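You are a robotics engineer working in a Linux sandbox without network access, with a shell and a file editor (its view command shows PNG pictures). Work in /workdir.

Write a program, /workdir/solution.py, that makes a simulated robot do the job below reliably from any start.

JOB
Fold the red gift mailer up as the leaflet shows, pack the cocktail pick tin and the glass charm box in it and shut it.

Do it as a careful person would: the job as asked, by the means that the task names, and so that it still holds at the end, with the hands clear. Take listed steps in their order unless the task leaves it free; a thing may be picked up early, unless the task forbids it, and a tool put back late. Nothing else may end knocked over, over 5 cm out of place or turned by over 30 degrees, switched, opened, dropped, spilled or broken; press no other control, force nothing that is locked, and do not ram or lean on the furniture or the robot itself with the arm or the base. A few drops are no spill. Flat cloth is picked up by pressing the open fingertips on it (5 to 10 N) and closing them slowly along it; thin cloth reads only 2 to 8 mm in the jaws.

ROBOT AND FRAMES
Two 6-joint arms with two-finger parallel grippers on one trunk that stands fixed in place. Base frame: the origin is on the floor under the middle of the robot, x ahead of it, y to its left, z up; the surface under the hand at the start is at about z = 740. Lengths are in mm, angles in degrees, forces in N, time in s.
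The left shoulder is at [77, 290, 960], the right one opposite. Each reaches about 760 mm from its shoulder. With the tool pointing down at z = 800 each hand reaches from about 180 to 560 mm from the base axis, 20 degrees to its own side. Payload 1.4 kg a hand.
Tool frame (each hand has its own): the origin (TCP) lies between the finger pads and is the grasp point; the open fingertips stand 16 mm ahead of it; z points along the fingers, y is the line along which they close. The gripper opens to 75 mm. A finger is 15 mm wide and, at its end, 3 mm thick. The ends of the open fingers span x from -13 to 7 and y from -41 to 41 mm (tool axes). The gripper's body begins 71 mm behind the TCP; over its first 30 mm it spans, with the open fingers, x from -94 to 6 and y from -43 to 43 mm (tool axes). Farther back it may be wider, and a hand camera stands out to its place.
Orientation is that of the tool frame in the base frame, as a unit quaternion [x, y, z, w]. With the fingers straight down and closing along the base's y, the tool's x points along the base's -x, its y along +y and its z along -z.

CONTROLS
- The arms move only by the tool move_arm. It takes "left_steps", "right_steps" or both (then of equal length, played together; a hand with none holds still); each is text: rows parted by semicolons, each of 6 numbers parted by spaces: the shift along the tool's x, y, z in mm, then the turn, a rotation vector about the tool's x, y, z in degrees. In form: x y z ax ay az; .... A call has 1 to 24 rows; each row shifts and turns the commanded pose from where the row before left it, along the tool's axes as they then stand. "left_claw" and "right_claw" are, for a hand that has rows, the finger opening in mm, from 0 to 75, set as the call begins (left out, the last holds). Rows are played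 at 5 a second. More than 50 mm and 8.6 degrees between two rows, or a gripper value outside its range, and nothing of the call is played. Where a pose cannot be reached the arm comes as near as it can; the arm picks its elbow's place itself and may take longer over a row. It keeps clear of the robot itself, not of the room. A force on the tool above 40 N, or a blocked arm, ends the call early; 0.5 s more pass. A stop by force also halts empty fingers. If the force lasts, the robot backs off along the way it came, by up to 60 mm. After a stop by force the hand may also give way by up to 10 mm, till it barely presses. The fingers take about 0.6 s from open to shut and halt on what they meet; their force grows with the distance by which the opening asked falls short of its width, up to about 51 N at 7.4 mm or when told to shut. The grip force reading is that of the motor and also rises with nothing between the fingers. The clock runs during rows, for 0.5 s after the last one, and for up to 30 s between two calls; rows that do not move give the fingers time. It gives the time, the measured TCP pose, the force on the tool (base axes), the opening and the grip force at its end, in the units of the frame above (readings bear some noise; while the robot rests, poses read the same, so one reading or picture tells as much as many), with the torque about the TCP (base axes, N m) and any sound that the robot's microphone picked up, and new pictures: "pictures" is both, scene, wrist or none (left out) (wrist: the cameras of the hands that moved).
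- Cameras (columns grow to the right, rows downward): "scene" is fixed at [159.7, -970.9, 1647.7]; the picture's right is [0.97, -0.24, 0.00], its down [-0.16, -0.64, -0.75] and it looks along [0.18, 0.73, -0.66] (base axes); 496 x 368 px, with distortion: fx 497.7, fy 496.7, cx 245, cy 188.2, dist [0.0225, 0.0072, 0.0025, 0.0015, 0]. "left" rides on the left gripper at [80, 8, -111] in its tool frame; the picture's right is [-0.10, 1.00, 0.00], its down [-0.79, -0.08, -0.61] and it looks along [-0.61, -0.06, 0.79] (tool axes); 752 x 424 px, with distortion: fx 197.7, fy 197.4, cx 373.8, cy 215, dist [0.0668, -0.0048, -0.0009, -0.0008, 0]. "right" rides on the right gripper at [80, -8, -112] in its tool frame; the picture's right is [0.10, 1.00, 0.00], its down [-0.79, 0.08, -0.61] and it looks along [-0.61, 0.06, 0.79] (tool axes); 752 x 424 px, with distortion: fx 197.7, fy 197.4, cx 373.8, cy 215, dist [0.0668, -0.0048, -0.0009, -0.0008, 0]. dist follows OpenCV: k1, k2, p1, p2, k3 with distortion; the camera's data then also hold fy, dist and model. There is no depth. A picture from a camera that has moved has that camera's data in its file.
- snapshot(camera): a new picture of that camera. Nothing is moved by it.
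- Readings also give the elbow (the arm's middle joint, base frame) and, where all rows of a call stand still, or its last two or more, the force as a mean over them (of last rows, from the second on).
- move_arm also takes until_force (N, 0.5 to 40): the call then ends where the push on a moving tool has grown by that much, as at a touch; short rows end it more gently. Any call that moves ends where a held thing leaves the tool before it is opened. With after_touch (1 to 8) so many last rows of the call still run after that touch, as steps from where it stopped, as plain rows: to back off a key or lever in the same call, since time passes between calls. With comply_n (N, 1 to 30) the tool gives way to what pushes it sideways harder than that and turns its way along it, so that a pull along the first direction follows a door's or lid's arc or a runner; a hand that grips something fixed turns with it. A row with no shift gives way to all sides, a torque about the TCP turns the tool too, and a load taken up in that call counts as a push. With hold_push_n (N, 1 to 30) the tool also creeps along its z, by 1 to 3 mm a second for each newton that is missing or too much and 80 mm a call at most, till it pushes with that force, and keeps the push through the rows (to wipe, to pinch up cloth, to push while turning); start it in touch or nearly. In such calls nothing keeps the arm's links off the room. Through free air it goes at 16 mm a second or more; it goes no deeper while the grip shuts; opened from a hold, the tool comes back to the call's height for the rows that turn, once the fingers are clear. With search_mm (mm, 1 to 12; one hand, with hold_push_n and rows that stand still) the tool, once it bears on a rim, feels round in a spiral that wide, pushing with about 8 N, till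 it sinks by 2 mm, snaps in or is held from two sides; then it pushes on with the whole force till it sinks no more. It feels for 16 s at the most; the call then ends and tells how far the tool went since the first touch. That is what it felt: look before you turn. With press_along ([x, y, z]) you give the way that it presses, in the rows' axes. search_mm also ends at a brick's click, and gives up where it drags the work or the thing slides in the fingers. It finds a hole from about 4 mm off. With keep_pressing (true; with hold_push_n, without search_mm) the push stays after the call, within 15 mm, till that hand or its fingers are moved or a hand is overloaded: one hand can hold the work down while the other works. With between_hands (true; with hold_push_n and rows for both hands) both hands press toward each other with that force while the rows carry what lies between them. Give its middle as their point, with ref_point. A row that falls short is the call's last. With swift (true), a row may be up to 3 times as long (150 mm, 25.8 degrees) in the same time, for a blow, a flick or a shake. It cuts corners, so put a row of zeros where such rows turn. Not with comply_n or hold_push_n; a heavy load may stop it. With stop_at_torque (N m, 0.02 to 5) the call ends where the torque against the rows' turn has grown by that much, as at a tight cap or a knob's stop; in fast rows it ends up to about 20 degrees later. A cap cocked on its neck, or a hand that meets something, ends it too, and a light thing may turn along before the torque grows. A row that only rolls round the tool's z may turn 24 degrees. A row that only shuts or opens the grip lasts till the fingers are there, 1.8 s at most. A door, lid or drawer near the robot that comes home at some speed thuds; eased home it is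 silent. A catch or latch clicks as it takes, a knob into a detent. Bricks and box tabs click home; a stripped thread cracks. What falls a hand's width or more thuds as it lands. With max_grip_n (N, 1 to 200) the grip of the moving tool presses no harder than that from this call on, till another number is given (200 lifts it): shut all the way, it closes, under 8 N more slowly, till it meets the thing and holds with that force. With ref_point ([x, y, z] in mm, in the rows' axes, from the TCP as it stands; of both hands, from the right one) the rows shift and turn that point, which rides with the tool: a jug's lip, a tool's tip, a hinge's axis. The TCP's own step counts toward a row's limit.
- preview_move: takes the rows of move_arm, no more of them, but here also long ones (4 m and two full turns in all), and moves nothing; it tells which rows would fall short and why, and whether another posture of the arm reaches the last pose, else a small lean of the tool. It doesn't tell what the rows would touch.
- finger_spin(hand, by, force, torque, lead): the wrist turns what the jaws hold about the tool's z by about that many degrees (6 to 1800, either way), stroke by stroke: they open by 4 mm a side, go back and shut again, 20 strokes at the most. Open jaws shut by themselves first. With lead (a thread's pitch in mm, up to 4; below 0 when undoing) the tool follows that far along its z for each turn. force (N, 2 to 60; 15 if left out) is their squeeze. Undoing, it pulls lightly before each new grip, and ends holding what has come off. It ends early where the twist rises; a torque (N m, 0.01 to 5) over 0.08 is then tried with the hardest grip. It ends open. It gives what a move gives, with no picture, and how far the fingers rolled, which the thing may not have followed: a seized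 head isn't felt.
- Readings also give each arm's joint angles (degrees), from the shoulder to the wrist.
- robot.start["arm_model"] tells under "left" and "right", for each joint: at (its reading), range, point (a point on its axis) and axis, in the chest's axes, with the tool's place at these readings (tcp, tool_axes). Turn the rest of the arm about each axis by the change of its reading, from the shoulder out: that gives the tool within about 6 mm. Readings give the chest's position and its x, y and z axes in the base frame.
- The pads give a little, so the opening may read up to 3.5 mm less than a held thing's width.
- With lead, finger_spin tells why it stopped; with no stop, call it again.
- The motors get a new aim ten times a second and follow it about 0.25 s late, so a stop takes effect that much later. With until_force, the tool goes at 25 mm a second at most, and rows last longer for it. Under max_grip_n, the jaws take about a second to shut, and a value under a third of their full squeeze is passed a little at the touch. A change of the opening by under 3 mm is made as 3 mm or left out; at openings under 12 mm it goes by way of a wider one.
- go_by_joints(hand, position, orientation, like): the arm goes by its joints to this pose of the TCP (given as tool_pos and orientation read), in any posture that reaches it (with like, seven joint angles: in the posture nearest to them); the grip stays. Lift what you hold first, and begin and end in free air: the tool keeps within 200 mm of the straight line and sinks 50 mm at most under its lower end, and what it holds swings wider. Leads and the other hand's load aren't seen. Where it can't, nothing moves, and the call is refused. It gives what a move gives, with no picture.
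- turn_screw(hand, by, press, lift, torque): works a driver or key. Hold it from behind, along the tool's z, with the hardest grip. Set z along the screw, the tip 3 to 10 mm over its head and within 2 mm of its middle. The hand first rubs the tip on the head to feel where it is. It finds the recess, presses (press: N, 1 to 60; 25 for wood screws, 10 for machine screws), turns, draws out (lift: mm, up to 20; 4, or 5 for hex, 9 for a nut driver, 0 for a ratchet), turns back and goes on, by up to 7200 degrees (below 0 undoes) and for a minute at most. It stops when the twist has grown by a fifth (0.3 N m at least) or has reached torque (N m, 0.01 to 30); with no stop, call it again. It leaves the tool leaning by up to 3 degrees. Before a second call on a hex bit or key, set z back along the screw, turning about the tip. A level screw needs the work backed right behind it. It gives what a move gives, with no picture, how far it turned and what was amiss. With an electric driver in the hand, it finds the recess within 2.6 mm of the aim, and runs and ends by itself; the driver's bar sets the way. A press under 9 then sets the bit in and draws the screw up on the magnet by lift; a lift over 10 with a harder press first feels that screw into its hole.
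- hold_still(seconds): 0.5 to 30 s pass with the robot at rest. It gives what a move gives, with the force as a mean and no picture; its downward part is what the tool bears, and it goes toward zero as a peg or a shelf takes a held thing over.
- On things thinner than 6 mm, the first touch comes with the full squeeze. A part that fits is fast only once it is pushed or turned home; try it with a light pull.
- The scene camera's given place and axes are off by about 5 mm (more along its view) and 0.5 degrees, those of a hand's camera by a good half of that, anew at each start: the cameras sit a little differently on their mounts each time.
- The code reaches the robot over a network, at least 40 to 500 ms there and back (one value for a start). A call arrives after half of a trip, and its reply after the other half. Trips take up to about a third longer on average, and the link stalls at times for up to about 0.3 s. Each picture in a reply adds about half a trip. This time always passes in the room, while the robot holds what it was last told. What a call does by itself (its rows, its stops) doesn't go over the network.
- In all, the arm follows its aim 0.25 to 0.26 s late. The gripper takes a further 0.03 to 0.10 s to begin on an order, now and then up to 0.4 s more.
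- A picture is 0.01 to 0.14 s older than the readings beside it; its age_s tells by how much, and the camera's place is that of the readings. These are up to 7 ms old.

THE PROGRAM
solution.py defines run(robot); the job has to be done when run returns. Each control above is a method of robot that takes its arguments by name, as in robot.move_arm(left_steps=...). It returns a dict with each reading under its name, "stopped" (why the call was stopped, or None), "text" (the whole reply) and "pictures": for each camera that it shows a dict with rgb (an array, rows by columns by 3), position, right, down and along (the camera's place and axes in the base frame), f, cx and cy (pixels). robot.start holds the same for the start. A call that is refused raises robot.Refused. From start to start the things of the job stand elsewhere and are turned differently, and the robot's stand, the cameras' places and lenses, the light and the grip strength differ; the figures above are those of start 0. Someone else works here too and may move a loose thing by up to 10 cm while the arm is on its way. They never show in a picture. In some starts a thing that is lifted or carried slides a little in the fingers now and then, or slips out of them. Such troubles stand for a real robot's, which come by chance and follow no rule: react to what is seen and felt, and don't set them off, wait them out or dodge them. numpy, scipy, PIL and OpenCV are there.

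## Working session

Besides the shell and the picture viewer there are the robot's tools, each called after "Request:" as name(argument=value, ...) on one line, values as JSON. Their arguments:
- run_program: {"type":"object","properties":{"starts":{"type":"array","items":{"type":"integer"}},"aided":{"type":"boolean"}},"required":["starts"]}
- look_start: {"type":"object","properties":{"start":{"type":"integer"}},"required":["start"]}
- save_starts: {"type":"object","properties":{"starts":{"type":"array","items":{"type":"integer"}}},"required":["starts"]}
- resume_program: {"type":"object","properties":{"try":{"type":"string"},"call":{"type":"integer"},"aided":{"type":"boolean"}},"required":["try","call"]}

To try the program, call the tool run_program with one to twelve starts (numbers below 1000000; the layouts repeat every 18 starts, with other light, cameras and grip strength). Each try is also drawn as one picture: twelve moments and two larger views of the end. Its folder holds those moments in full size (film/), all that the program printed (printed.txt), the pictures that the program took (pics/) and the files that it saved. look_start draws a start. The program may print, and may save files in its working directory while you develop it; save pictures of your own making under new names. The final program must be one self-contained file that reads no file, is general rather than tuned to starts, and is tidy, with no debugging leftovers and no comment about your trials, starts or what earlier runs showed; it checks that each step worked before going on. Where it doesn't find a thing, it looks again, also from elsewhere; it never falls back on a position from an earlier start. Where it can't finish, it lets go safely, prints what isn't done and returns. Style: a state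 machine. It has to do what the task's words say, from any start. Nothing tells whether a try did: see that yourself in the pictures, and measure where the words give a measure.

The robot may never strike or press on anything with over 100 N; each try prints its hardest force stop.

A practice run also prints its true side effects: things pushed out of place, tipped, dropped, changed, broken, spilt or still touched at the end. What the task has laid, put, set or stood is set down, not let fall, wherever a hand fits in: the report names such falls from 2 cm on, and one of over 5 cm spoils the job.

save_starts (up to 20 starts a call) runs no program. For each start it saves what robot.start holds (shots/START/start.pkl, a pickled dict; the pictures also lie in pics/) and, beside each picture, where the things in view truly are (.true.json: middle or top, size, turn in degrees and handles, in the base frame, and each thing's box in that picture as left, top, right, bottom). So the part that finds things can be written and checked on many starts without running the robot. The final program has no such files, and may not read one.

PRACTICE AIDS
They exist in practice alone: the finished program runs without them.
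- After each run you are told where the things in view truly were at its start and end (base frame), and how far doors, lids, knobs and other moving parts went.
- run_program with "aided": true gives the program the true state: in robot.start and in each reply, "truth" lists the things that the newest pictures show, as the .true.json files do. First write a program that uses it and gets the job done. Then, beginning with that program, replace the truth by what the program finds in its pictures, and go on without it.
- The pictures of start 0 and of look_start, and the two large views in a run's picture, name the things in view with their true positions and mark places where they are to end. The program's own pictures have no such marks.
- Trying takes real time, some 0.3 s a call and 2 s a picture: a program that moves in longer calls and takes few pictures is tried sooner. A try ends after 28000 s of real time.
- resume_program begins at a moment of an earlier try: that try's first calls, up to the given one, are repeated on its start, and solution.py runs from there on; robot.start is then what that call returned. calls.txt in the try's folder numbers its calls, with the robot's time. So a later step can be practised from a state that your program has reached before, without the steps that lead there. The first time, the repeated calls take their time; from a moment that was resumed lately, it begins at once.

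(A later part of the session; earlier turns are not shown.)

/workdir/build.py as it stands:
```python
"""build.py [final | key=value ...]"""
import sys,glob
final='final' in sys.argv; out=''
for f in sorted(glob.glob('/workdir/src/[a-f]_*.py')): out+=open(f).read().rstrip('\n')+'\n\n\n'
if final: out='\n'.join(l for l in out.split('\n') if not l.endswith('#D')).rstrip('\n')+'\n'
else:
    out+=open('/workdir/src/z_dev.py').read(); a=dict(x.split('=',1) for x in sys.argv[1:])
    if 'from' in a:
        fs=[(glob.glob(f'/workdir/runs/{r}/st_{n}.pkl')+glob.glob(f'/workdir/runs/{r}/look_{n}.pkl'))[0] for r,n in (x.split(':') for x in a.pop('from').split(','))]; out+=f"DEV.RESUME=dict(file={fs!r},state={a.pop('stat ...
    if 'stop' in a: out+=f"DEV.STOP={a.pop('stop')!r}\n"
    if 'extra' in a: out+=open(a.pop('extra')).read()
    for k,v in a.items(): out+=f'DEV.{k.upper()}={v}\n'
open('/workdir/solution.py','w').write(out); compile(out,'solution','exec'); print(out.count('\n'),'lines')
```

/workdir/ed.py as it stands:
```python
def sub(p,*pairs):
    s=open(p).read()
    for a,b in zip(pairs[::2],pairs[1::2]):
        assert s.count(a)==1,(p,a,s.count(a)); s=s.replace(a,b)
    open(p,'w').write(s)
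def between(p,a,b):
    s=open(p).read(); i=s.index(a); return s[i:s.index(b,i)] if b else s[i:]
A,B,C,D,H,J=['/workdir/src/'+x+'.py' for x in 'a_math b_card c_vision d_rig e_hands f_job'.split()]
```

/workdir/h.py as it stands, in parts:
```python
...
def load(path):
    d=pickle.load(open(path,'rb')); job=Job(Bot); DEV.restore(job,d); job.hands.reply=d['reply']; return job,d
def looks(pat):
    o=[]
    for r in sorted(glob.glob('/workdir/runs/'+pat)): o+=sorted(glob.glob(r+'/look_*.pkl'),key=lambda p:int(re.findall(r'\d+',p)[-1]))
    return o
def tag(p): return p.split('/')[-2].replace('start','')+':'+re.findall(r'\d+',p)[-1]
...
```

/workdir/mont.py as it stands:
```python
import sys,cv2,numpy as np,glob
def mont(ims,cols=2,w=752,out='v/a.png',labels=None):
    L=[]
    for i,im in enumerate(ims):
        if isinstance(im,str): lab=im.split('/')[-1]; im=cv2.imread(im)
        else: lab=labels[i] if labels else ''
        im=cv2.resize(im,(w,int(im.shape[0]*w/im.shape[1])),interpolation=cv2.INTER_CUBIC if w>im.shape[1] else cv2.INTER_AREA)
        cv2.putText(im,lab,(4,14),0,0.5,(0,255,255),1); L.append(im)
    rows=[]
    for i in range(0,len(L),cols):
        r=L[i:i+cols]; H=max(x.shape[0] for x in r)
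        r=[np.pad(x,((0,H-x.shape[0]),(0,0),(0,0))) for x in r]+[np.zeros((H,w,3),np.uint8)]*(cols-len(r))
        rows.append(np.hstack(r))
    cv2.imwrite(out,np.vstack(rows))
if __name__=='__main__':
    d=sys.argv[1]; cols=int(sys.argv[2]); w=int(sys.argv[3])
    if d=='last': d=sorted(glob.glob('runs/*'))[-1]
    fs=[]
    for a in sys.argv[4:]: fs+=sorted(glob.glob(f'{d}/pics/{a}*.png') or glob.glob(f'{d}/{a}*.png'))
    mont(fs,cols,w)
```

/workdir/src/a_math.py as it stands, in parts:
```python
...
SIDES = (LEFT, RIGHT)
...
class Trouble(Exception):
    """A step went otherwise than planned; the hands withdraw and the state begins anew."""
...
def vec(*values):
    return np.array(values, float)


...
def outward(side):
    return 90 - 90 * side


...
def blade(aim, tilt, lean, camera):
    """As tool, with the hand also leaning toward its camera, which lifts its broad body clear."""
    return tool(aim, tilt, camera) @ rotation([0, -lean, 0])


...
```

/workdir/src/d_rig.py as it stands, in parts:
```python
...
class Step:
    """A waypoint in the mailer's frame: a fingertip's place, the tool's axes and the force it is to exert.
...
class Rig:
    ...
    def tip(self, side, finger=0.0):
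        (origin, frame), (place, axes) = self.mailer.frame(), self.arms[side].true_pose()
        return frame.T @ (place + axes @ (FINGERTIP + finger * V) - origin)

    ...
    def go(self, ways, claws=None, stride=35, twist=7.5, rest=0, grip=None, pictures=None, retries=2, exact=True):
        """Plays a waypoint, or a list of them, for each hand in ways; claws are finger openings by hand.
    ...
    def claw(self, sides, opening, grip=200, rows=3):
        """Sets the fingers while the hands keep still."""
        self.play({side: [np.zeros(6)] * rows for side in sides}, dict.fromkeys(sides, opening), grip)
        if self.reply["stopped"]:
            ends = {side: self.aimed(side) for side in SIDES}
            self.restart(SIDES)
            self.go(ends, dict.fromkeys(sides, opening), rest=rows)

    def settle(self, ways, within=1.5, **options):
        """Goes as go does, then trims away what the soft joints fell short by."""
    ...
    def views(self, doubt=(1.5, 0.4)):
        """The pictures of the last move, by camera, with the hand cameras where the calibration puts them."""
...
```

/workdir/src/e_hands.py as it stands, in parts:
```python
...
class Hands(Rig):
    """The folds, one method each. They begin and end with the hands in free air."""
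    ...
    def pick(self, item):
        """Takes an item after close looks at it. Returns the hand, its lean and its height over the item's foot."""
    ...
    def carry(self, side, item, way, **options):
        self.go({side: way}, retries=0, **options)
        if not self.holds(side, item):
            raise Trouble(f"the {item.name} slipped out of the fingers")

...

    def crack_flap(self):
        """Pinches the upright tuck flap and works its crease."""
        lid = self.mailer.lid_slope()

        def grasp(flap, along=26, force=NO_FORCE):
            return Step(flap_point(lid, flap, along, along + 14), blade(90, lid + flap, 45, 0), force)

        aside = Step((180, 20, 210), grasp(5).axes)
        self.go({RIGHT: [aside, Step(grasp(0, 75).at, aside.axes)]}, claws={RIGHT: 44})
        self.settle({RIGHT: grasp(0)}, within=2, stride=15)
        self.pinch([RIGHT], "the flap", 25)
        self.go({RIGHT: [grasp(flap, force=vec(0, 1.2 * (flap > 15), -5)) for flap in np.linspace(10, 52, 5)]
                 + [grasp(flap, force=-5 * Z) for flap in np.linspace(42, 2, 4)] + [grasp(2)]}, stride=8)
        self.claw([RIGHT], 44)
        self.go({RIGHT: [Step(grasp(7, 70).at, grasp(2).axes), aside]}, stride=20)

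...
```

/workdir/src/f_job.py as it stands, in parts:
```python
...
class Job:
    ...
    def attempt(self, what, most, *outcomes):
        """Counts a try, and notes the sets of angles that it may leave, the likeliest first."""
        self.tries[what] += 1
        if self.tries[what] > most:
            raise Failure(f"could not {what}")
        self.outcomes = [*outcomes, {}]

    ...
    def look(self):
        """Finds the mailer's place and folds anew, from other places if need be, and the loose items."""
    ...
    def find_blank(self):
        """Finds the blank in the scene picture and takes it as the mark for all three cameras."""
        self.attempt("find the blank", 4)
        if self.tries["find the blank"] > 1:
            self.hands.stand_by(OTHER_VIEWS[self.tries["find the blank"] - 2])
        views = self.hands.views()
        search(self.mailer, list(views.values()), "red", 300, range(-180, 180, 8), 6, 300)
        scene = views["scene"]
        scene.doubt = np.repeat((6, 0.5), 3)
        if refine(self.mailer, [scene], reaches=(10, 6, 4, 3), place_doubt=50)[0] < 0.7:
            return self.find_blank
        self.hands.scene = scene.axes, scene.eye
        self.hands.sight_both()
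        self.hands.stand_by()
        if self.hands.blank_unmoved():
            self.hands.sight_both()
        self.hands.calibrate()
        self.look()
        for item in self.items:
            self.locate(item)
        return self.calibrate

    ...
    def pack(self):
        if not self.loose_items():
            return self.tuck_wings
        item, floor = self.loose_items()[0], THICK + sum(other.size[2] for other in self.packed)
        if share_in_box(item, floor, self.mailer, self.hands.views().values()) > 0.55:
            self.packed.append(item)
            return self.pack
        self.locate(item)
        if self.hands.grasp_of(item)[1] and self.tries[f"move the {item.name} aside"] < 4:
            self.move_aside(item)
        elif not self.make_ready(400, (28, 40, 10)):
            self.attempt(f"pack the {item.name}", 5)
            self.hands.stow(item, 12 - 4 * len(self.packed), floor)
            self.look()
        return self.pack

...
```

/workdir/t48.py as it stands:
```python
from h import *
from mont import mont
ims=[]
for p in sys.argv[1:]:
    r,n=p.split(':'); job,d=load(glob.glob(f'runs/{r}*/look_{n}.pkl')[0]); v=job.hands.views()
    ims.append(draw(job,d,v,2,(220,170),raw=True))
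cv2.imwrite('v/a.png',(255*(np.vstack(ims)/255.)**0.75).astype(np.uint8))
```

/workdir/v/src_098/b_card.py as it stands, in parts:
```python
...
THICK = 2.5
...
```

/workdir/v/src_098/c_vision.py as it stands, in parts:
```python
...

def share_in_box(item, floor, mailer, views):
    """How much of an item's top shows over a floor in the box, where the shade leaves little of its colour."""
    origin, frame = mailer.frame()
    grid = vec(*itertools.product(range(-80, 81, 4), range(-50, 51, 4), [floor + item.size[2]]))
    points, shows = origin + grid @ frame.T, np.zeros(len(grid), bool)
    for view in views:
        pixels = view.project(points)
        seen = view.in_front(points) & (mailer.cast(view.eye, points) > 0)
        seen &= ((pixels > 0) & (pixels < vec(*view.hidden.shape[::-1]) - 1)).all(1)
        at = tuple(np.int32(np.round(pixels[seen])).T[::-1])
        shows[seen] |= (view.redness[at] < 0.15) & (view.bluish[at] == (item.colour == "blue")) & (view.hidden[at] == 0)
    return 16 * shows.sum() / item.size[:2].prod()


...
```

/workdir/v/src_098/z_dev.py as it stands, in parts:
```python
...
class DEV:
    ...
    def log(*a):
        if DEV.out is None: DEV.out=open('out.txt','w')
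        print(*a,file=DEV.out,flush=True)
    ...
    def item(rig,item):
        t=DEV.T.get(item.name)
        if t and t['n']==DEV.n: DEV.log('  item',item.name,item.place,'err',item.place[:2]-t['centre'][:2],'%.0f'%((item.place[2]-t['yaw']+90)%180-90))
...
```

View /workdir/v/a.png

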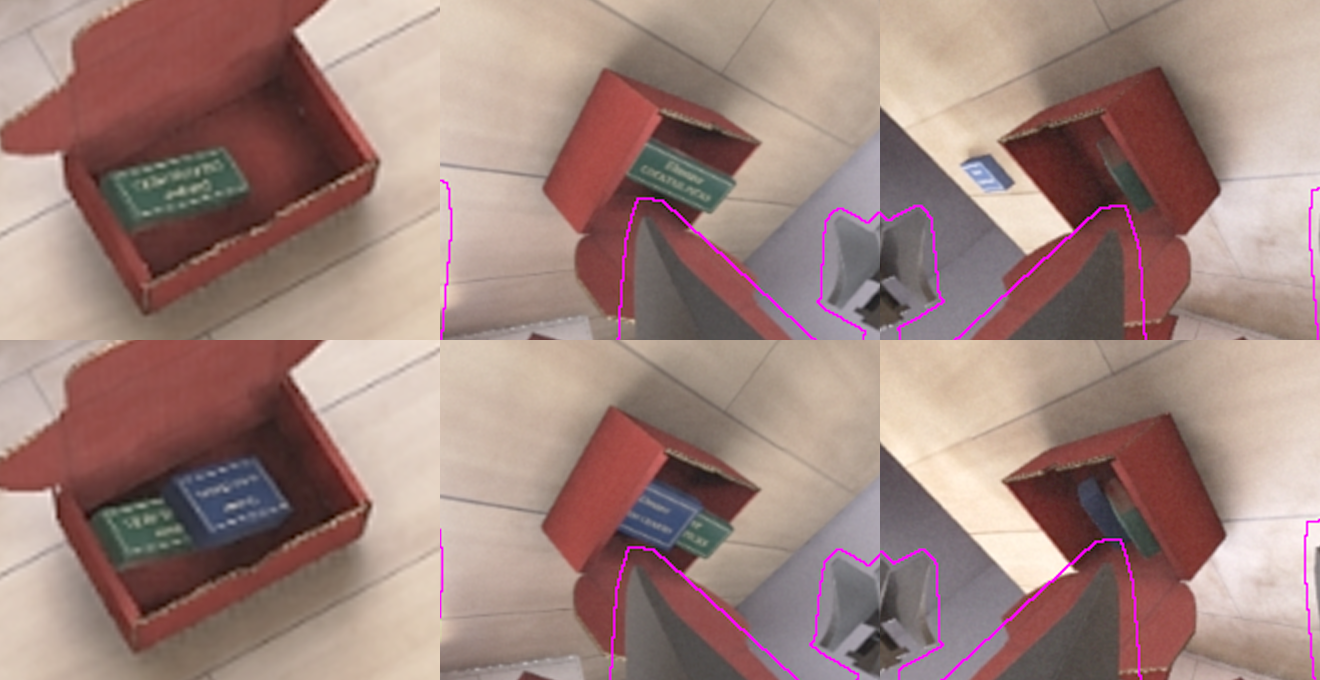

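```bash
cd /workdir && cat > e1.py <<'E'
from ed import *
sub(C,'''def share_in_box(item, floor, mailer, views):
    """How much of an item's top shows over a floor in the box, where the shade leaves little of its colour."""
    origin, frame = mailer.frame()
    grid = vec(*itertools.product(range(-80, 81, 4), range(-50, 51, 4), [floor + item.size[2]]))
    points, shows''','''def shows_in_box(item, grid, mailer, views):
    """At which points of the mailer's frame an item shows; the shade in the box leaves little of its colour."""
    origin, frame = mailer.frame()
    points, shows''',
'''    return 16 * shows.sum() / item.size[:2].prod()
''','''    return shows


def share_in_box(item, floor, mailer, views):
    """How much of an item's top shows over a floor in the box."""
    grid = vec(*itertools.product(range(-80, 81, 4), range(-50, 51, 4), [floor + item.size[2]]))
    return 16 * shows_in_box(item, grid, mailer, views).sum() / item.size[:2].prod()


def covered_by(item, side, mailer, view):
    """The places along the top of a side wall that an item covers, as seen from across the box."""
    grid = vec(*itertools.product([side * 85], range(-44, 45, 2), [54]))
    return grid[shows_in_box(item, grid, mailer, [view]), 1]
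''')
E
python3 e1.py && cat > t49.py <<'E'
from h import *
from multiprocessing import Pool
def f(p):
    d=pickle.load(open(p,'rb'))
    if len(d['job'].get('locked',[]))<2 or d['kind']!='look' or d['mailer']['angle']['flap']>7: return None
    n=re.findall(r'\d+',p)[-1]; st=p.replace('look_','st_')
    if not os.path.exists(st): return None
    job,d=load(p); s=pickle.load(open(st,'rb')); job.mailer.place=s['mailer']['place']; job.angle.update(s['mailer']['angle']); v=job.hands.views()
    return tag(p),len(d['packed']),[len(covered_by(it,side,job.mailer,v[-side])) for it in job.items for side in SIDES]
ps=[p for pat in sys.argv[1:] for p in looks(pat) if int(re.findall(r'\d+',p)[-1])>270]
R=[r for r in Pool(4).map(f,ps) if r]
print(len(R),'looks'); [print(r) for r in R if max(r[2])>0]
E
nproc; time python3 t49.py '087*' '088*' '097*' '099*' '100*' 2>&1 | tail -40
```

```text
2
161 looks
('100_2019:355', 0, [24, 0, 0, 0])
('100_2019:368', 1, [24, 0, 0, 0])
('100_2019:384', 1, [24, 0, 0, 0])
('100_2019:400', 1, [24, 0, 0, 0])
real	0m5.509s
user	0m7.518s
sys	0m2.610s
```

```bash
cd /workdir && cat > e1.py <<'E'
from ed import *
sub(H,'''    def crack_flap(self):''','''    def push_off_wall(self, side, v):
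        """Pushes the raised end of an item that leans on a side wall inward and down."""
        def at(u, height):
            return Step((side * u, v, height), blade(90, 25, 20, outward(side)))

        self.settle({side: [at(185, 100), at(160, 70)]}, claws={side: 0}, stride=20)
        self.go({side: [at(76, 70), at(64, 46)]}, stride=6, rest=2)
        self.go({side: [at(64, 105), at(180, 125)]}, stride=20)

    def crack_flap(self):''')
sub(J,'''        if share_in_box(item, floor, self.mailer, self.hands.views().values()) > 0.55:
''','''        views = self.hands.views()
        for side in SIDES:
            covered = covered_by(item, side, self.mailer, views[-side])
            if len(covered) > 6:
                self.attempt(f"lay the {item.name} flat", 4)
                self.hands.push_off_wall(side, covered.mean())
                self.look()
                return self.pack
        if share_in_box(item, floor, self.mailer, views.values()) > 0.55:
''')
E
python3 e1.py && cat > x3.py <<'E'
_stow=Hands.stow
def stow(self,item,v,floor):
    if not DEV.DROP.get(item.colour): return _stow(self,item,v,floor)
    u=DEV.DROP[item.colour][0]
    side, lean, height = self.pick(item)
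    axes = blade(90, 12, lean, outward(side))
    self.carry(side, item, [Step(self.tip(side) + 22 * Z, self.axes(side)), Step((side * 210, -10, 34), axes)], stride=25)
    self.carry(side, item, [Step(at, axes) for at in ((side * 185, -10, 98), (side*u, -10+(v-6)*(1-u/185), 98))], stride=25)
    DEV.DROP[item.colour].pop(0)
    self.claw([side],min(75,item.size[1]+12)); self.load=None
    raise Trouble('dev drop')
Hands.stow=stow
_after=DEV.after
def after(job,seen):
    for it in job.items:
        t=DEV.T.get(it.name)
        if t and t['n']==DEV.n: DEV.log('  true',it.name,vec(*t['centre']),t.get('yaw'),t.get('tilt'),'share %.2f'%share_in_box(it,THICK+sum(o.size[2] for o in job.packed if o is not it),job.mailer,job.hands.views().values()))
    return _after(job,seen)
DEV.after=staticmethod(after)
E
python3 build.py from=099_start2019:339 extra=x3.py stop=tuck_wings 'drop={"green":[78],"blue":[72]}'
```

```text
2091 lines
```

Request:
resume_program(try="099_start2019", call=339, aided=true)

```text
start 2019: the program ran to its end; ended at 822 s after 43 calls; force stops 0; side effects: pick tin was dropped, not set down; cocktail pick tin was let fall 6 cm into its place; glass charm box was let fall 3 cm into its place; picture: runs/101_start2019/film.png
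truly, at the start (base frame, mm): red gift mailer middle [371.0, 92.0, 741.0], turned -125.0 degrees; cocktail pick tin middle [424.0, 456.0, 749.0], turned -92.0 degrees; red gift mailer inside top [374.0, 89.0, 743.0], turned -125.0 degrees; glass charm box middle [438.0, -262.0, 750.0], turned -17.0 degrees; red gift mailer right back ear middle [376.0, -52.0, 741.0], turned to 0.0 degrees (shut 90.0, open 0.0); red gift mailer right inner wall middle [260.0, -67.0, 741.0], turned to 0.0 degrees (shut 90.0, open 0.0); red gift mailer right wall top middle [280.0, -39.0, 741.0], turned to 0.0 degrees (shut 90.0, open 0.0); red gift mailer right outer wall middle [300.0, -11.0, 741.0], turned to -0.0 degrees (shut 90.0, open 0.0); red gift mailer right lid wing middle [454.0, -95.0, 741.0], turned to 0.0 degrees (shut 90.0, open 0.0); red gift mailer right front ear middle [234.0, 47.0, 741.0], turned to -0.0 degrees (shut 90.0, open 0.0); red gift mailer back wall middle [443.0, 41.0, 741.0], turned to -0.0 degrees (shut 90.0, open 0.0); red gift mailer lid middle [514.0, -8.0, 741.0], turned to -0.0 degrees (shut 90.0, open 0.0); red gift mailer front wall middle [299.0, 142.0, 741.0], turned to 0.0 degrees (shut 90.0, open 0.0); red gift mailer tuck flap middle [582.0, -56.0, 741.0], turned to -0.0 degrees (shut 90.0, open 0.0); red gift mailer left back ear middle [508.0, 136.0, 741.0], turned to 0.0 degrees (shut 90.0, open 0.0); red gift mailer left lid wing middle [575.0, 78.0, 741.0], turned to 0.0 degrees (shut 90.0, open 0.0)
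truly, at the end (base frame, mm): red gift mailer middle [404.0, 11.0, 741.0], turned -89.0 degrees; cocktail pick tin middle [402.0, 36.0, 752.0], turned 91.0 degrees; red gift mailer inside top [408.0, 11.0, 743.0], turned -89.0 degrees; glass charm box middle [393.0, -30.0, 768.0], turned 91.0 degrees; red gift mailer left lid wing middle [462.0, 117.0, 860.0], turned to -1.1 degrees (shut 90.0, open 0.0); red gift mailer right lid wing middle [464.0, -93.0, 860.0], turned to 1.3 degrees (shut 90.0, open 0.0); red gift mailer left wall top middle [403.0, 101.0, 805.0], turned to 79.9 degrees (shut 90.0, open 0.0); red gift mailer right wall top middle [405.0, -79.0, 805.0], turned to 81.6 degrees (shut 90.0, open 0.0); red gift mailer left outer wall middle [403.0, 105.0, 773.0], turned to 89.6 degrees (shut 90.0, open 0.0); red gift mailer right outer wall middle [405.0, -82.0, 773.0], turned to 89.6 degrees (shut 90.0, open 0.0); red gift mailer left inner wall middle [403.0, 98.0, 775.0], turned to 99.3 degrees (shut 90.0, open 0.0); red gift mailer right inner wall middle [405.0, -75.0, 775.0], turned to 97.7 degrees (shut 90.0, open 0.0); red gift mailer right back ear middle [437.0, -78.0, 772.0], turned to 89.5 degrees (shut 90.0, open 0.0); red gift mailer tuck flap middle [466.0, 12.0, 942.0], turned to -0.0 degrees (shut 90.0, open 0.0); red gift mailer lid middle [463.0, 12.0, 859.0], turned to -1.1 degrees (shut 90.0, open 0.0); red gift mailer front wall middle [347.0, 10.0, 773.0], turned to 89.3 degrees (shut 90.0, open 0.0)
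truly, parts that move: red gift mailer right back ear turns from 90 (shut) to 0 (open) degrees: 0 at the start, 0 to 89.5 on the way, 89.5 at the end; red gift mailer right inner wall turns from 90 (shut) to 0 (open) degrees: 0 at the start, 0 to 97.8 on the way, 97.7 at the end; red gift mailer right wall top turns from 90 (shut) to 0 (open) degrees: 0 at the start, 0 to 81.6 on the way, 81.6 at the end; red gift mailer right outer wall turns from 90 (shut) to 0 (open) degrees: -0 at the start, -0 to 89.6 on the way, 89.6 at the end; red gift mailer right lid wing turns from 90 (shut) to 0 (open) degrees: 0 at the start, 0 to 1.3 on the way, 1.3 at the end; red gift mailer right front ear turns from 90 (shut) to 0 (open) degrees: -0 at the start, -0 to -0 on the way, -0 at the end; red gift mailer back wall turns from 90 (shut) to 0 (open) degrees: -0 at the start, -0 to 89.2 on the way, 89.2 at the end; red gift mailer lid turns from 90 (shut) to 0 (open) degrees: -0 at the start, -1.1 to -0 on the way, -1.1 at the end
pack: dev drop
pack: dev drop
Not done: dev stop (state tuck_wings; the steps after it are not done either).
```

```bash
cd /workdir && cut -c1-200 runs/101_start2019/out.txt | grep -v "pick:\|stays_put\|withdraw"; python3 t48.py 101:$(ls runs/101*/look_* | sed 's/.*look_//;s/.pkl//' | sort -n | tail -1)
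```

```text
resumed 339 724.0 724.0
=== 339 pack t=724 real=0 [399.2   1.3 -90.7] fw=89 bw=89 lfe=90 lbe=90 low=90 lwt=80 liw=100 rfe=90 rbe=90 row=90 rwt=82 riw=98
  item cocktail pick tin [427.5 448.5 -93. ] err [ 3.5 -7.5] -1
  item cocktail pick tin [426.  445.5 -95. ] err [  2.  -10.5] -3
347 carry:1411<stow:2078 L(-218 -12 31)e(-8 -2 -3)o42 M(-11 5 y2)
348 carry:1411<stow:2078 L(-208 -14 30)e(2 -4 -4)o42 M(-11 5 y2)
349 carry:1411<stow:2079 L(-75 -10 95)e(3 -4 -3)o42 M(-11 5 y2)
350 claw:800<stow:2081 L(-75 -10 95)e(3 -3 -3)o54 M(-11 5 y2)
354 stand_by:944 L(-244 -29 151)e(0 4 1)o74 R(246 -27 149)e(0 0 -1)o75 rbe=90 M(-11 5 y2)
  true cocktail pick tin [402.  47. 783.] 91.0 34 share 1.34
  true glass charm box [ 407. -341.  750.] 90.0 0 share 0.00
  LOOK True est fw=93 bw=89 err [ -5.  -10.4  -1.6]  
=== 354 pack t=756 real=27 [399.    1.6 -90.6] fw=89 bw=89 lfe=90 lbe=90 low=90 lwt=80 liw=99 rfe=90 rbe=90 row=90 rwt=82 riw=98
355 push_off_wall:1463 L(-158 1 69)e(2 -3 -1)o0 M(-10 5 y2)
356 push_off_wall:1463 L(-159 0 67)e(1 -4 -3)o0 M(-10 5 y2)
357 push_off_wall:1464 L(-62 5 45)e(2 1 -1)o0 M(-10 5 y2)
358 push_off_wall:1465 L(-180 7 129)e(0 3 4)o0 M(-10 5 y2)
359 stand_by:944 L(-246 -29 150)e(-2 3 0)o75 R(246 -28 149)e(0 0 -1)o75 lbe=90 M(-10 5 y2)
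  true cocktail pick tin [402.  36. 752.] 91.0 0 share 1.11
  true glass charm box [ 407. -341.  750.] 90.0 0 share 0.00
  LOOK True est fw=93 bw=89 err [ -4.7 -10.5  -1.7]  
=== 359 pack t=772 real=40 [399.3   1.5 -90.7] fw=89 bw=89 lfe=90 lbe=90 low=90 lwt=80 liw=99 rfe=90 rbe=90 row=90 rwt=82 riw=98
=== 359 pack t=772 real=40 [399.3   1.5 -90.7] fw=89 bw=89 lfe=90 lbe=90 low=90 lwt=80 liw=99 rfe=90 rbe=90 row=90 rwt=82 riw=98
  item glass charm box [ 394. -350.   87.] err [-13.  -9.] -3
  item glass charm box [ 394.  -353.5   87. ] err [-13.  -12.5] -3
368 carry:1411<stow:2078 R(205 -13 32)e(-5 -3 -2)o51 M(-11 5 y2)
369 carry:1411<stow:2079 R(66 -12 98)e(-6 -3 0)o51 M(-11 5 y2)
370 claw:800<stow:2081 R(67 -11 98)e(-5 -2 0)o64 M(-11 5 y2)
374 stand_by:944 L(-243 -31 150)e(1 2 0)o75 R(244 -23 151)e(-2 4 1)o75 M(-11 5 y2)
  true cocktail pick tin [402.  36. 752.] 91.0 0 share 1.19
  true glass charm box [393. -45. 795.] 91.0 39 share 1.39
  LOOK True est fw=93 bw=89 err [ -4.7 -11.   -1.7]  
=== 374 pack t=801 real=71 [399.3   1.  -90.7] fw=89 bw=89 lfe=90 lbe=90 low=90 lwt=80 liw=99 rfe=90 rbe=90 row=90 rwt=82 riw=98
375 push_off_wall:1463 R(157 -9 69)e(-3 -3 -1)o0 M(-11 5 y2)
376 push_off_wall:1463 R(159 -9 68)e(-1 -3 -2)o0 M(-11 5 y2)
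377 push_off_wall:1464 R(62 -7 46)e(-2 -1 0)o0 M(-10 5 y2)
378 push_off_wall:1465 R(180 -4 128)e(0 2 3)o0 M(-10 5 y2)
379 stand_by:944 L(-243 -32 150)e(1 1 0)o75 R(247 -24 151)e(1 3 1)o75 M(-10 5 y2)
  true cocktail pick tin [402.  36. 752.] 91.0 0 share 1.00
  true glass charm box [393. -30. 768.] 91.0 22 share 1.15
  LOOK True est fw=93 bw=89 err [ -4.7 -10.4  -1.6]  
=== 379 pack t=817 real=86 [399.3   0.6 -90.6] fw=89 bw=89 lfe=90 lbe=90 low=90 lwt=80 liw=99 rfe=90 rbe=90 row=90 rwt=82 riw=98
=== 379 pack t=817 real=86 [399.3   0.6 -90.6] fw=89 bw=89 lfe=90 lbe=90 low=90 lwt=80 liw=99 rfe=90 rbe=90 row=90 rwt=82 riw=98
=== 379 tuck_wings t=817 real=86 [399.3   0.6 -90.6] fw=89 bw=89 lfe=90 lbe=90 low=90 lwt=80 liw=99 rfe=90 rbe=90 row=90 rwt=82 riw=98
```

View /workdir/v/a.png

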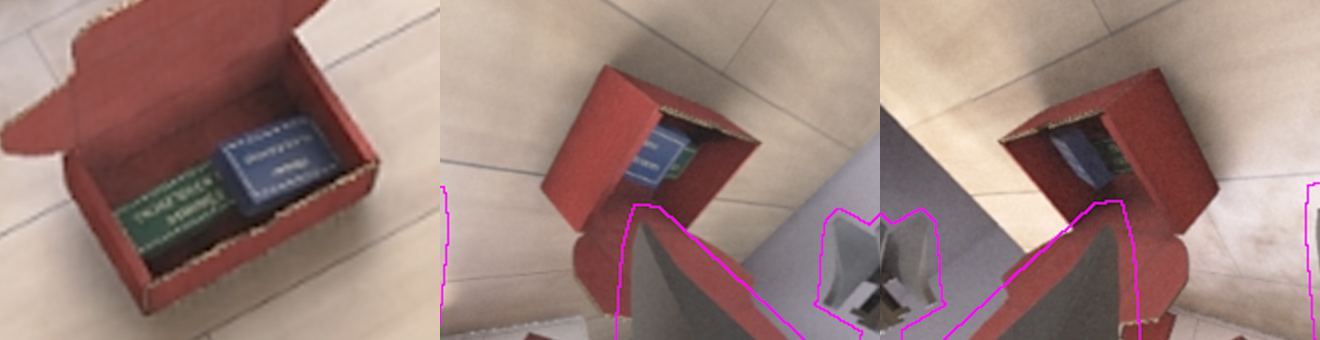

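```bash
cd /workdir && python3 build.py from=099_start2019:339 extra=x3.py stop=tuck_wings 'drop={"green":[112],"blue":[135]}'
```

```text
2091 lines
```

Request:
resume_program(try="099_start2019", call=339, aided=true)

```text
start 2019: the program ran to its end; ended at 1107 s after 204 calls; force stops 0; side effects: none; picture: runs/102_start2019/film.png
truly, at the start (base frame, mm): red gift mailer middle [371.0, 92.0, 741.0], turned -125.0 degrees; cocktail pick tin middle [424.0, 456.0, 749.0], turned -92.0 degrees; red gift mailer inside top [374.0, 89.0, 743.0], turned -125.0 degrees; glass charm box middle [438.0, -262.0, 750.0], turned -17.0 degrees; red gift mailer right back ear middle [376.0, -52.0, 741.0], turned to 0.0 degrees (shut 90.0, open 0.0); red gift mailer right inner wall middle [260.0, -67.0, 741.0], turned to 0.0 degrees (shut 90.0, open 0.0); red gift mailer right wall top middle [280.0, -39.0, 741.0], turned to 0.0 degrees (shut 90.0, open 0.0); red gift mailer right outer wall middle [300.0, -11.0, 741.0], turned to -0.0 degrees (shut 90.0, open 0.0); red gift mailer right lid wing middle [454.0, -95.0, 741.0], turned to 0.0 degrees (shut 90.0, open 0.0); red gift mailer right front ear middle [234.0, 47.0, 741.0], turned to -0.0 degrees (shut 90.0, open 0.0); red gift mailer back wall middle [443.0, 41.0, 741.0], turned to -0.0 degrees (shut 90.0, open 0.0); red gift mailer lid middle [514.0, -8.0, 741.0], turned to -0.0 degrees (shut 90.0, open 0.0); red gift mailer front wall middle [299.0, 142.0, 741.0], turned to 0.0 degrees (shut 90.0, open 0.0); red gift mailer tuck flap middle [582.0, -56.0, 741.0], turned to -0.0 degrees (shut 90.0, open 0.0); red gift mailer left back ear middle [508.0, 136.0, 741.0], turned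 to 0.0 degrees (shut 90.0, open 0.0); red gift mailer left lid wing middle [575.0, 78.0, 741.0], turned to 0.0 degrees (shut 90.0, open 0.0)
truly, at the end (base frame, mm): red gift mailer middle [408.0, 12.0, 741.0], turned -88.0 degrees; cocktail pick tin middle [424.0, 23.0, 752.0], turned 93.0 degrees; red gift mailer inside top [412.0, 13.0, 743.0], turned -88.0 degrees; glass charm box middle [415.0, 13.0, 771.0], turned 93.0 degrees; red gift mailer right lid wing middle [469.0, -90.0, 860.0], turned to 1.2 degrees (shut 90.0, open 0.0); red gift mailer left lid wing middle [461.0, 120.0, 860.0], turned to -1.1 degrees (shut 90.0, open 0.0); red gift mailer right wall top middle [412.0, -78.0, 805.0], turned to 81.6 degrees (shut 90.0, open 0.0); red gift mailer left wall top middle [404.0, 103.0, 805.0], turned to 80.1 degrees (shut 90.0, open 0.0); red gift mailer right outer wall middle [412.0, -81.0, 773.0], turned to 89.6 degrees (shut 90.0, open 0.0); red gift mailer left outer wall middle [404.0, 106.0, 773.0], turned to 89.6 degrees (shut 90.0, open 0.0); red gift mailer right inner wall middle [412.0, -74.0, 775.0], turned to 97.6 degrees (shut 90.0, open 0.0); red gift mailer left inner wall middle [404.0, 99.0, 775.0], turned to 99.1 degrees (shut 90.0, open 0.0); red gift mailer tuck flap middle [465.0, 15.0, 942.0], turned to -0.0 degrees (shut 90.0, open 0.0); red gift mailer lid middle [465.0, 15.0, 859.0], turned to -0.2 degrees (shut 90.0, open 0.0); red gift mailer front wall middle [352.0, 10.0, 773.0], turned to 91.0 degrees (shut 90.0, open 0.0); red gift mailer back wall middle [464.0, 15.0, 773.0], turned to 89.9 degrees (shut 90.0, open 0.0)
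truly, parts that move: red gift mailer right back ear turns from 90 (shut) to 0 (open) degrees: 0 at the start, 0 to 89.5 on the way, 89.5 at the end; red gift mailer right inner wall turns from 90 (shut) to 0 (open) degrees: 0 at the start, 0 to 97.8 on the way, 97.6 at the end; red gift mailer right wall top turns from 90 (shut) to 0 (open) degrees: 0 at the start, 0 to 81.6 on the way, 81.6 at the end; red gift mailer right outer wall turns from 90 (shut) to 0 (open) degrees: -0 at the start, -0 to 89.6 on the way, 89.6 at the end; red gift mailer right lid wing turns from 90 (shut) to 0 (open) degrees: 0 at the start, 0 to 1.3 on the way, 1.2 at the end; red gift mailer right front ear turns from 90 (shut) to 0 (open) degrees: -0 at the start, -0 to 89.5 on the way, 89.5 at the end; red gift mailer back wall turns from 90 (shut) to 0 (open) degrees: -0 at the start, -0 to 89.9 on the way, 89.9 at the end; red gift mailer lid turns from 90 (shut) to 0 (open) degrees: -0 at the start, -1.1 to 0.5 on the way, -0.2 at the end
pack: dev drop
pack: stopped in row 6 (left hand): the held thing left the tool; the commanded pose is now the measured one
pack: dev drop
Not done: dev stop (state tuck_wings; the steps after it are not done either).
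```

```bash
cd /workdir && cut -c1-200 runs/102_start2019/out.txt | grep -v "pick:\|stays_put\|withdraw\|set_down\|stand_by"
```

```text
resumed 339 724.0 724.0
=== 339 pack t=724 real=0 [399.2   1.3 -90.7] fw=89 bw=89 lfe=90 lbe=90 low=90 lwt=80 liw=100 rfe=90 rbe=90 row=90 rwt=82 riw=98
  item cocktail pick tin [426. 444. -93.] err [  2. -12.] -1
  item cocktail pick tin [426.  445.5 -95. ] err [  2.  -10.5] -3
348 carry:1411<stow:2078 L(-217 -12 32)e(-7 -2 -2)o42 M(-11 5 y2)
349 carry:1411<stow:2078 L(-207 -13 32)e(3 -3 -2)o42 M(-11 5 y2)
350 carry:1411<stow:2079 L(-106 -11 96)e(6 -4 -2)o42 M(-11 5 y2)
351 claw:800<stow:2081 L(-106 -11 97)e(6 -3 -1)o54 M(17 3 y8)
  true cocktail pick tin [383. 118. 785.] 76.0 38 share 0.36
  true glass charm box [ 407. -341.  750.] 90.0 0 share 0.00
  LOOK True est fw=93 bw=89 err [-6.4 -9.5 -1.1]  
=== 355 pack t=756 real=31 [395.6 -25.5 -84.1] fw=89 bw=89 lfe=90 lbe=90 low=90 lwt=80 liw=99 rfe=90 rbe=90 row=90 rwt=82 riw=98
356 pinch_front_wall:1222 R(51 -51 102)e(-1 0 0)o36 M(-9 7 y1)
357 pinch_front_wall:1224 R(41 -53 73)e(-1 0 0)o36 M(-9 7 y1)
358 pinch_front_wall:1225 R(30 -56 36)e(0 -1 -1)o36 M(-9 7 y1)
359 claw:800<pinch:975 R(30 -54 35)e(0 0 -2)o3 M(-9 9 y0)
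360 slide:1006<tow:1042 R(30 -51 36)e(1 3 0)o3 M(-11 11 y1)
361 slide:1006<tow:1042 R(29 -51 36)e(-1 3 0)o3 M(-12 11 y2)
362 slide:1006<tow:1042 R(31 -53 35)e(1 1 0)o3 M(-10 10 y2)
363 release_front_wall:1237 R(30 -52 36)e(0 1 1)o3 M(-10 11 y1 t1)
364 claw:800<release_front_wall:1238 R(30 -52 36)e(0 1 1)o24 M(-10 11 y1)
365 release_front_wall:1239 R(153 -50 127)e(3 5 2)o24 M(-10 11 y1)
  true cocktail pick tin [384. 122. 749.] 86.0 0 share 0.01
  true glass charm box [ 407. -341.  750.] 90.0 0 share 0.00
  LOOK True est fw=94 bw=89 err [-6.9 -9.3 -0.8]  
=== 366 pack t=779 real=65 [400.1 -93.3 -83.8] fw=91 bw=90 lfe=90 lbe=90 low=90 lwt=80 liw=99 rfe=90 rbe=90 row=90 rwt=82 riw=98
367 pinch_front_wall:1222 R(52 -50 99)e(0 -1 -2)o36 M(-9 8 y1)
368 pinch_front_wall:1224 R(42 -50 71)e(0 1 -2)o36 M(-9 8 y1)
369 pinch_front_wall:1224 R(41 -51 71)e(-1 0 -2)o36 M(-9 8 y1)
370 pinch_front_wall:1225 R(29 -54 38)e(-1 0 1)o36 M(-9 8 y1)
371 claw:800<pinch:975 R(27 -54 37)e(-3 0 0)o3 M(-9 12 y0)
372 slide:1006<tow:1042 R(29 -48 37)e(1 6 0)o3 M(-12 16 y2)
373 slide:1006<tow:1042 R(29 -50 37)e(1 3 0)o3 M(-12 14 y2)
374 slide:1006<tow:1042 R(28 -50 37)e(0 3 0)o3 M(-14 15 y3)
375 release_front_wall:1237 R(29 -45 39)e(1 6 2)o3 M(-11 20 y2 t1)
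376 claw:800<release_front_wall:1238 R(28 -45 40)e(1 5 3)o24 M(-11 20 y2)
377 release_front_wall:1239 R(152 -52 126)e(2 3 1)o24 M(-11 20 y2)
  true cocktail pick tin [384. 122. 749.] 86.0 0 share 0.00
  true glass charm box [ 407. -341.  750.] 90.0 0 share 0.00
  LOOK True est fw=94 bw=90 err [-8.1 -9.8 -1.7]  
=== 378 pack t=802 real=98 [ 413.9 -159.8  -83.7] fw=91 bw=90 lfe=90 lbe=90 low=90 lwt=80 liw=99 rfe=90 rbe=90 row=90 rwt=82 riw=98
  item cocktail pick tin [380.5 111.  -94. ] err [ -3.5 -11. ] 0
  item cocktail pick tin [380.5 112.5 -96. ] err [-3.5 -9.5] -2
386 carry:1411<park:1441 L(-509 46 18)e(-1 3 2)o42 M(-9 9 y2)
392 lift:838<park:1445 L(-510 38 82)e(0 0 1)o52 M(-9 9 y2)
  true cocktail pick tin [395. 359. 749.] 91.0 0 share 0.00
  true glass charm box [ 407. -341.  750.] 90.0 0 share 0.00
  LOOK True est fw=94 bw=90 err [-7.9 -9.5 -1.7]  
=== 393 pack t=830 real=124 [ 414.1 -159.5  -83.7] fw=91 bw=90 lfe=90 lbe=90 low=90 lwt=80 liw=99 rfe=90 rbe=90 row=90 rwt=82 riw=98
394 pinch_front_wall:1222 R(50 -48 105)e(-2 2 4)o36 M(-9 9 y2)
395 pinch_front_wall:1224 R(41 -50 75)e(-1 1 2)o36 M(-9 9 y2)
396 pinch_front_wall:1224 R(41 -52 73)e(-1 0 0)o36 M(-9 9 y2)
397 pinch_front_wall:1225 R(30 -55 36)e(0 -1 -1)o36 M(-9 9 y2)
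398 claw:800<pinch:975 R(29 -54 35)e(-1 0 -2)o3 M(-8 12 y0)
399 slide:1006<tow:1042 R(30 -51 34)e(1 4 -1)o3 M(-6 16 y0)
400 slide:1006<tow:1042 R(29 -52 34)e(-1 2 -1)o3 M(-8 14 y0)
401 slide:1006<tow:1042 R(30 -51 34)e(0 3 -1)o3 M(-7 13 y0)
402 slide:1006<tow:1042 R(30 -53 34)e(0 1 -1)o3 M(-7 11 y0)
403 slide:1006<tow:1042 R(33 -54 34)e(4 0 -1)o3 M(-3 10 y-1)
404 slide:1006<tow:1042 R(33 -55 34)e(4 -1 -1)o3 M(-3 9 y-1)
405 slide:1006<tow:1042 R(26 -53 35)e(-3 1 0)o3 M(-12 10 y0 t1)
406 release_front_wall:1237 R(26 -52 36)e(0 0 1)o2 M(-12 10 y0 t1)
407 claw:800<release_front_wall:1238 R(27 -52 34)e(0 0 -1)o23 M(-12 11 y0)
408 release_front_wall:1239 R(152 -53 125)e(2 2 0)o23 M(-12 11 y0)
  true cocktail pick tin [395. 359. 749.] 91.0 0 share 0.01
  true glass charm box [ 407. -341.  750.] 90.0 0 share 0.00
  LOOK True est fw=94 bw=90 err [ -5.  -10.2  -1.6]  
=== 409 pack t=857 real=173 [406.    1.8 -91.6] fw=91 bw=90 lfe=90 lbe=90 low=90 lwt=80 liw=99 rfe=90 rbe=90 row=90 rwt=82 riw=98
  item cocktail pick tin [395. 348.  88.] err [  0. -11.] -3
  item cocktail pick tin [395. 348.  90.] err [  0. -11.] -1
418 carry:1411<stow:1451 L(-210 -14 32)e(0 -4 -2)o42 M(-10 5 y2)
419 carry:1411<stow:1453 L(-126 -8 97)e(-126 -12 37)o19 M(-10 5 y2) >> ['stopped in row 6 (left hand): the held thing left the tool; the commanded pose is now the measured one']
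  true cocktail pick tin [394. 209. 749.] 67.0 0 share 0.00
  true glass charm box [ 407. -341.  750.] 90.0 0 share 0.00
  LOOK True est fw=94 bw=90 err [ -4.7 -10.   -1.5]  
=== 423 pack t=885 real=198 [406.3   2.  -91.5] fw=91 bw=90 lfe=90 lbe=90 low=90 lwt=80 liw=99 rfe=90 rbe=90 row=90 rwt=82 riw=98
  item cocktail pick tin [392.  199.5  69. ] err [-2.  -9.5] 2
  item cocktail pick tin [392.  200.5  63. ] err [-2.  -8.5] -4
431 carry:1411<park:1441 L(-351 -16 15)e(-3 0 -3)o42 M(-10 4 y1)
437 lift:838<park:1445 L(-350 -18 82)e(-1 1 1)o52 M(-10 4 y1)
  true cocktail pick tin [396. 361. 749.] 94.0 0 share 0.01
  true glass charm box [ 407. -341.  750.] 90.0 0 share 0.00
  LOOK True est fw=94 bw=90 err [ -4.4 -10.   -1.5]  
=== 438 pack t=912 real=225 [406.6   2.  -91.5] fw=91 bw=90 lfe=90 lbe=90 low=90 lwt=80 liw=99 rfe=90 rbe=90 row=90 rwt=82 riw=98
  item cocktail pick tin [398.  349.5  92. ] err [  2.  -11.5] -2
  item cocktail pick tin [396.5 349.5  90. ] err [  0.5 -11.5] -4
447 carry:1411<stow:1451 L(-210 -14 33)e(0 -4 -1)o42 M(-10 4 y2)
448 carry:1411<stow:1453 L(-2 5 60)e(-2 1 0)o42 M(-10 4 y2)
454 stow:1456 L(-170 -19 126)e(0 1 1)o52 M(-10 4 y2)
  true cocktail pick tin [422.  19. 752.] 91.0 0 share 1.16
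  true glass charm box [ 407. -341.  750.] 90.0 0 share 0.00
  LOOK True est fw=94 bw=90 err [ -4.9 -10.1  -1.5]  
=== 455 pack t=945 real=261 [406.1   1.9 -91.5] fw=91 bw=90 lfe=90 lbe=90 low=90 lwt=80 liw=99 rfe=90 rbe=90 row=90 rwt=82 riw=98
=== 455 pack t=945 real=261 [406.1   1.9 -91.5] fw=91 bw=90 lfe=90 lbe=90 low=90 lwt=80 liw=99 rfe=90 rbe=90 row=90 rwt=82 riw=98
  item glass charm box [ 395.5 -351.    86. ] err [-11.5 -10. ] -4
  item glass charm box [ 394. -354.   90.] err [-13. -13.] 0
464 carry:1411<stow:2078 R(205 -14 34)e(-5 -4 0)o51 M(-10 5 y1)
465 carry:1411<stow:2079 R(129 -11 97)e(-6 -2 -1)o51 M(-10 5 y1)
466 claw:800<stow:2081 R(129 -10 97)e(-6 -1 -1)o64 M(-10 5 y1)
  true cocktail pick tin [422.  20. 752.] 91.0 0 share 1.16
  true glass charm box [ 400. -113.  780.] 90.0 54 share 0.00
  LOOK True est fw=94 bw=90 err [ -4.5 -10.6  -1.6]  
=== 470 pack t=974 real=284 [406.5   1.4 -91.6] fw=91 bw=90 lfe=90 lbe=90 low=90 lwt=80 liw=99 rfe=90 rbe=90 row=90 rwt=82 riw=98
471 pinch_front_wall:1222 L(-51 -48 103)e(1 2 2)o36 M(-11 4 y2)
472 pinch_front_wall:1224 L(-42 -51 75)e(0 1 2)o36 M(-11 4 y2)
473 pinch_front_wall:1225 L(-29 -54 38)e(1 0 0)o36 M(-11 4 y2)
474 claw:800<pinch:975 L(-28 -53 37)e(2 1 0)o3 M(-11 9 y2)
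475 slide:1006<tow:1042 L(-28 -49 37)e(0 5 0)o3 M(-9 11 y1)
476 slide:1006<tow:1042 L(-28 -49 37)e(0 4 0)o3 M(-8 9 y1)
477 slide:1006<tow:1042 L(-25 -52 37)e(3 1 0)o3 M(-4 7 y0)
478 release_front_wall:1237 L(-22 -52 40)e(3 1 3)o3 M(-4 7 y1 t2)
479 claw:800<release_front_wall:1238 L(-22 -51 40)e(3 1 3)o24 M(-4 7 y1)
480 release_front_wall:1239 L(-150 -51 127)e(0 4 2)o24 M(-4 7 y1)
  true cocktail pick tin [428.  82. 752.] 90.0 0 share 1.17
  true glass charm box [ 401. -112.  750.] 89.0 0 share 0.00
  LOOK True est fw=94 bw=90 err [ -2.9 -10.9  -1.3]  
=== 481 pack t=995 real=319 [412.1  64.1 -92.3] fw=91 bw=90 lfe=90 lbe=90 low=90 lwt=80 liw=99 rfe=90 rbe=90 row=90 rwt=82 riw=98
482 pinch_front_wall:1222 L(-50 -49 102)e(2 1 1)o36 M(-11 2 y1)
483 pinch_front_wall:1224 L(-41 -52 74)e(1 0 1)o36 M(-11 2 y1)
484 pinch_front_wall:1225 L(-30 -55 37)e(0 -1 0)o36 M(-11 2 y1)
485 claw:800<pinch:975 L(-30 -54 36)e(0 0 -1)o3 M(-11 6 y1)
486 slide:1006<tow:1042 L(-30 -51 36)e(0 3 0)o3 M(-8 7 y0)
487 slide:1006<tow:1042 L(-31 -52 36)e(-1 2 0)o3 M(-10 6 y0)
488 slide:1006<tow:1042 L(-31 -52 36)e(-1 2 0)o3 M(-10 6 y0)
489 release_front_wall:1237 L(-31 -49 38)e(0 3 3)o3 M(-10 8 y0 t1)
490 claw:800<release_front_wall:1238 L(-30 -49 38)e(1 3 3)o24 M(-10 8 y0)
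491 release_front_wall:1239 L(-152 -52 127)e(-2 3 2)o24 M(-10 8 y0)
  true cocktail pick tin [438. 151. 752.] 88.0 0 share 1.20
  true glass charm box [ 401. -112.  750.] 89.0 0 share 0.00
  LOOK True est fw=94 bw=90 err [ -1.2 -11.4  -1. ]  
=== 492 pack t=1017 real=362 [422.8 131.6 -93. ] fw=91 bw=90 lfe=90 lbe=90 low=90 lwt=80 liw=99 rfe=90 rbe=90 row=90 rwt=82 riw=98
  item glass charm box [ 392.5 -121.    90. ] err [-8.5 -9. ] 1
  item glass charm box [ 394. -124.   85.] err [ -7. -12.] -4
501 carry:1411<park:1441 R(484 2 16)e(2 0 -1)o52 M(-11 1 y1)
507 lift:838<park:1445 R(483 1 84)e(0 3 1)o62 M(-11 1 y1)
  true cocktail pick tin [438. 151. 752.] 88.0 0 share 1.20
  true glass charm box [ 409. -336.  750.] 94.0 0 share 0.00
  LOOK True est fw=94 bw=90 err [ -1.2 -11.7  -1. ]  
=== 508 pack t=1045 real=390 [422.8 131.3 -93. ] fw=91 bw=90 lfe=90 lbe=90 low=90 lwt=80 liw=99 rfe=90 rbe=90 row=90 rwt=82 riw=98
509 pinch_front_wall:1222 L(-49 -50 103)e(3 0 2)o36 M(-12 1 y1)
510 pinch_front_wall:1224 L(-40 -51 73)e(2 1 0)o36 M(-12 1 y1)
511 pinch_front_wall:1225 L(-29 -53 38)e(1 1 1)o36 M(-12 1 y1)
512 claw:800<pinch:975 L(-28 -54 36)e(2 0 -2)o3 M(-11 5 y2)
513 slide:1006<tow:1042 L(-26 -52 36)e(2 2 0)o3 M(-10 8 y1)
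514 slide:1006<tow:1042 L(-26 -51 36)e(1 3 0)o3 M(-10 9 y2)
515 slide:1006<tow:1042 L(-28 -52 36)e(0 2 0)o3 M(-13 9 y2)
516 slide:1006<tow:1042 L(-29 -53 36)e(-1 2 1)o3 M(-13 9 y2)
517 slide:1006<tow:1042 L(-32 -53 36)e(-4 1 1)o3 M(-15 9 y2)
518 slide:1006<tow:1042 L(-33 -53 36)e(-5 1 0)o3 M(-17 11 y3)
519 slide:1006<tow:1042 L(-29 -55 36)e(-1 -1 0)o3 M(-12 8 y2)
520 release_front_wall:1237 L(-30 -54 36)e(-2 1 0)o3 M(-12 8 y2)
521 claw:800<release_front_wall:1238 L(-30 -53 36)e(-1 2 0)o24 M(-12 8 y2)
522 release_front_wall:1239 L(-151 -56 124)e(-1 -1 -1)o24 M(-12 8 y2)
  true cocktail pick tin [424.  23. 752.] 93.0 0 share 1.16
  true glass charm box [ 409. -336.  750.] 94.0 0 share 0.00
  LOOK True est fw=94 bw=90 err [ -4.5 -10.1  -1.1]  
=== 523 pack t=1071 real=443 [403.5   1.9 -89.1] fw=91 bw=90 lfe=90 lbe=90 low=90 lwt=80 liw=99 rfe=90 rbe=90 row=90 rwt=82 riw=98
  item glass charm box [ 396.5 -346.5   93. ] err [-12.5 -10.5] -1
  item glass charm box [ 395.  -348.5   91. ] err [-14.  -12.5] -3
532 carry:1411<stow:1451 R(206 -13 33)e(-4 -3 -1)o51 M(-10 5 y1)
533 carry:1411<stow:1453 R(-1 -1 61)e(-1 -1 1)o51 M(-10 5 y1)
539 stow:1456 R(171 -19 125)e(1 1 0)o62 M(-10 5 y1)
  true cocktail pick tin [424.  23. 752.] 93.0 0 share 0.29
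  true glass charm box [415.  13. 771.] 93.0 0 share 1.27
  LOOK True est fw=94 bw=90 err [ -4.6 -10.2  -1.1]  
=== 540 pack t=1102 real=475 [403.4   1.8 -89.1] fw=91 bw=90 lfe=90 lbe=90 low=90 lwt=80 liw=99 rfe=90 rbe=90 row=90 rwt=82 riw=98
=== 540 pack t=1102 real=475 [403.4   1.8 -89.1] fw=91 bw=90 lfe=90 lbe=90 low=90 lwt=80 liw=99 rfe=90 rbe=90 row=90 rwt=82 riw=98
=== 540 tuck_wings t=1102 real=475 [403.4   1.8 -89.1] fw=91 bw=90 lfe=90 lbe=90 low=90 lwt=80 liw=99 rfe=90 rbe=90 row=90 rwt=82 riw=98
```

```bash
cd /workdir && python3 build.py from=099_start2019:339 extra=x3.py stop=tuck_wings 'drop={"green":[98,90],"blue":[104,88]}'
```

```text
2091 lines
```

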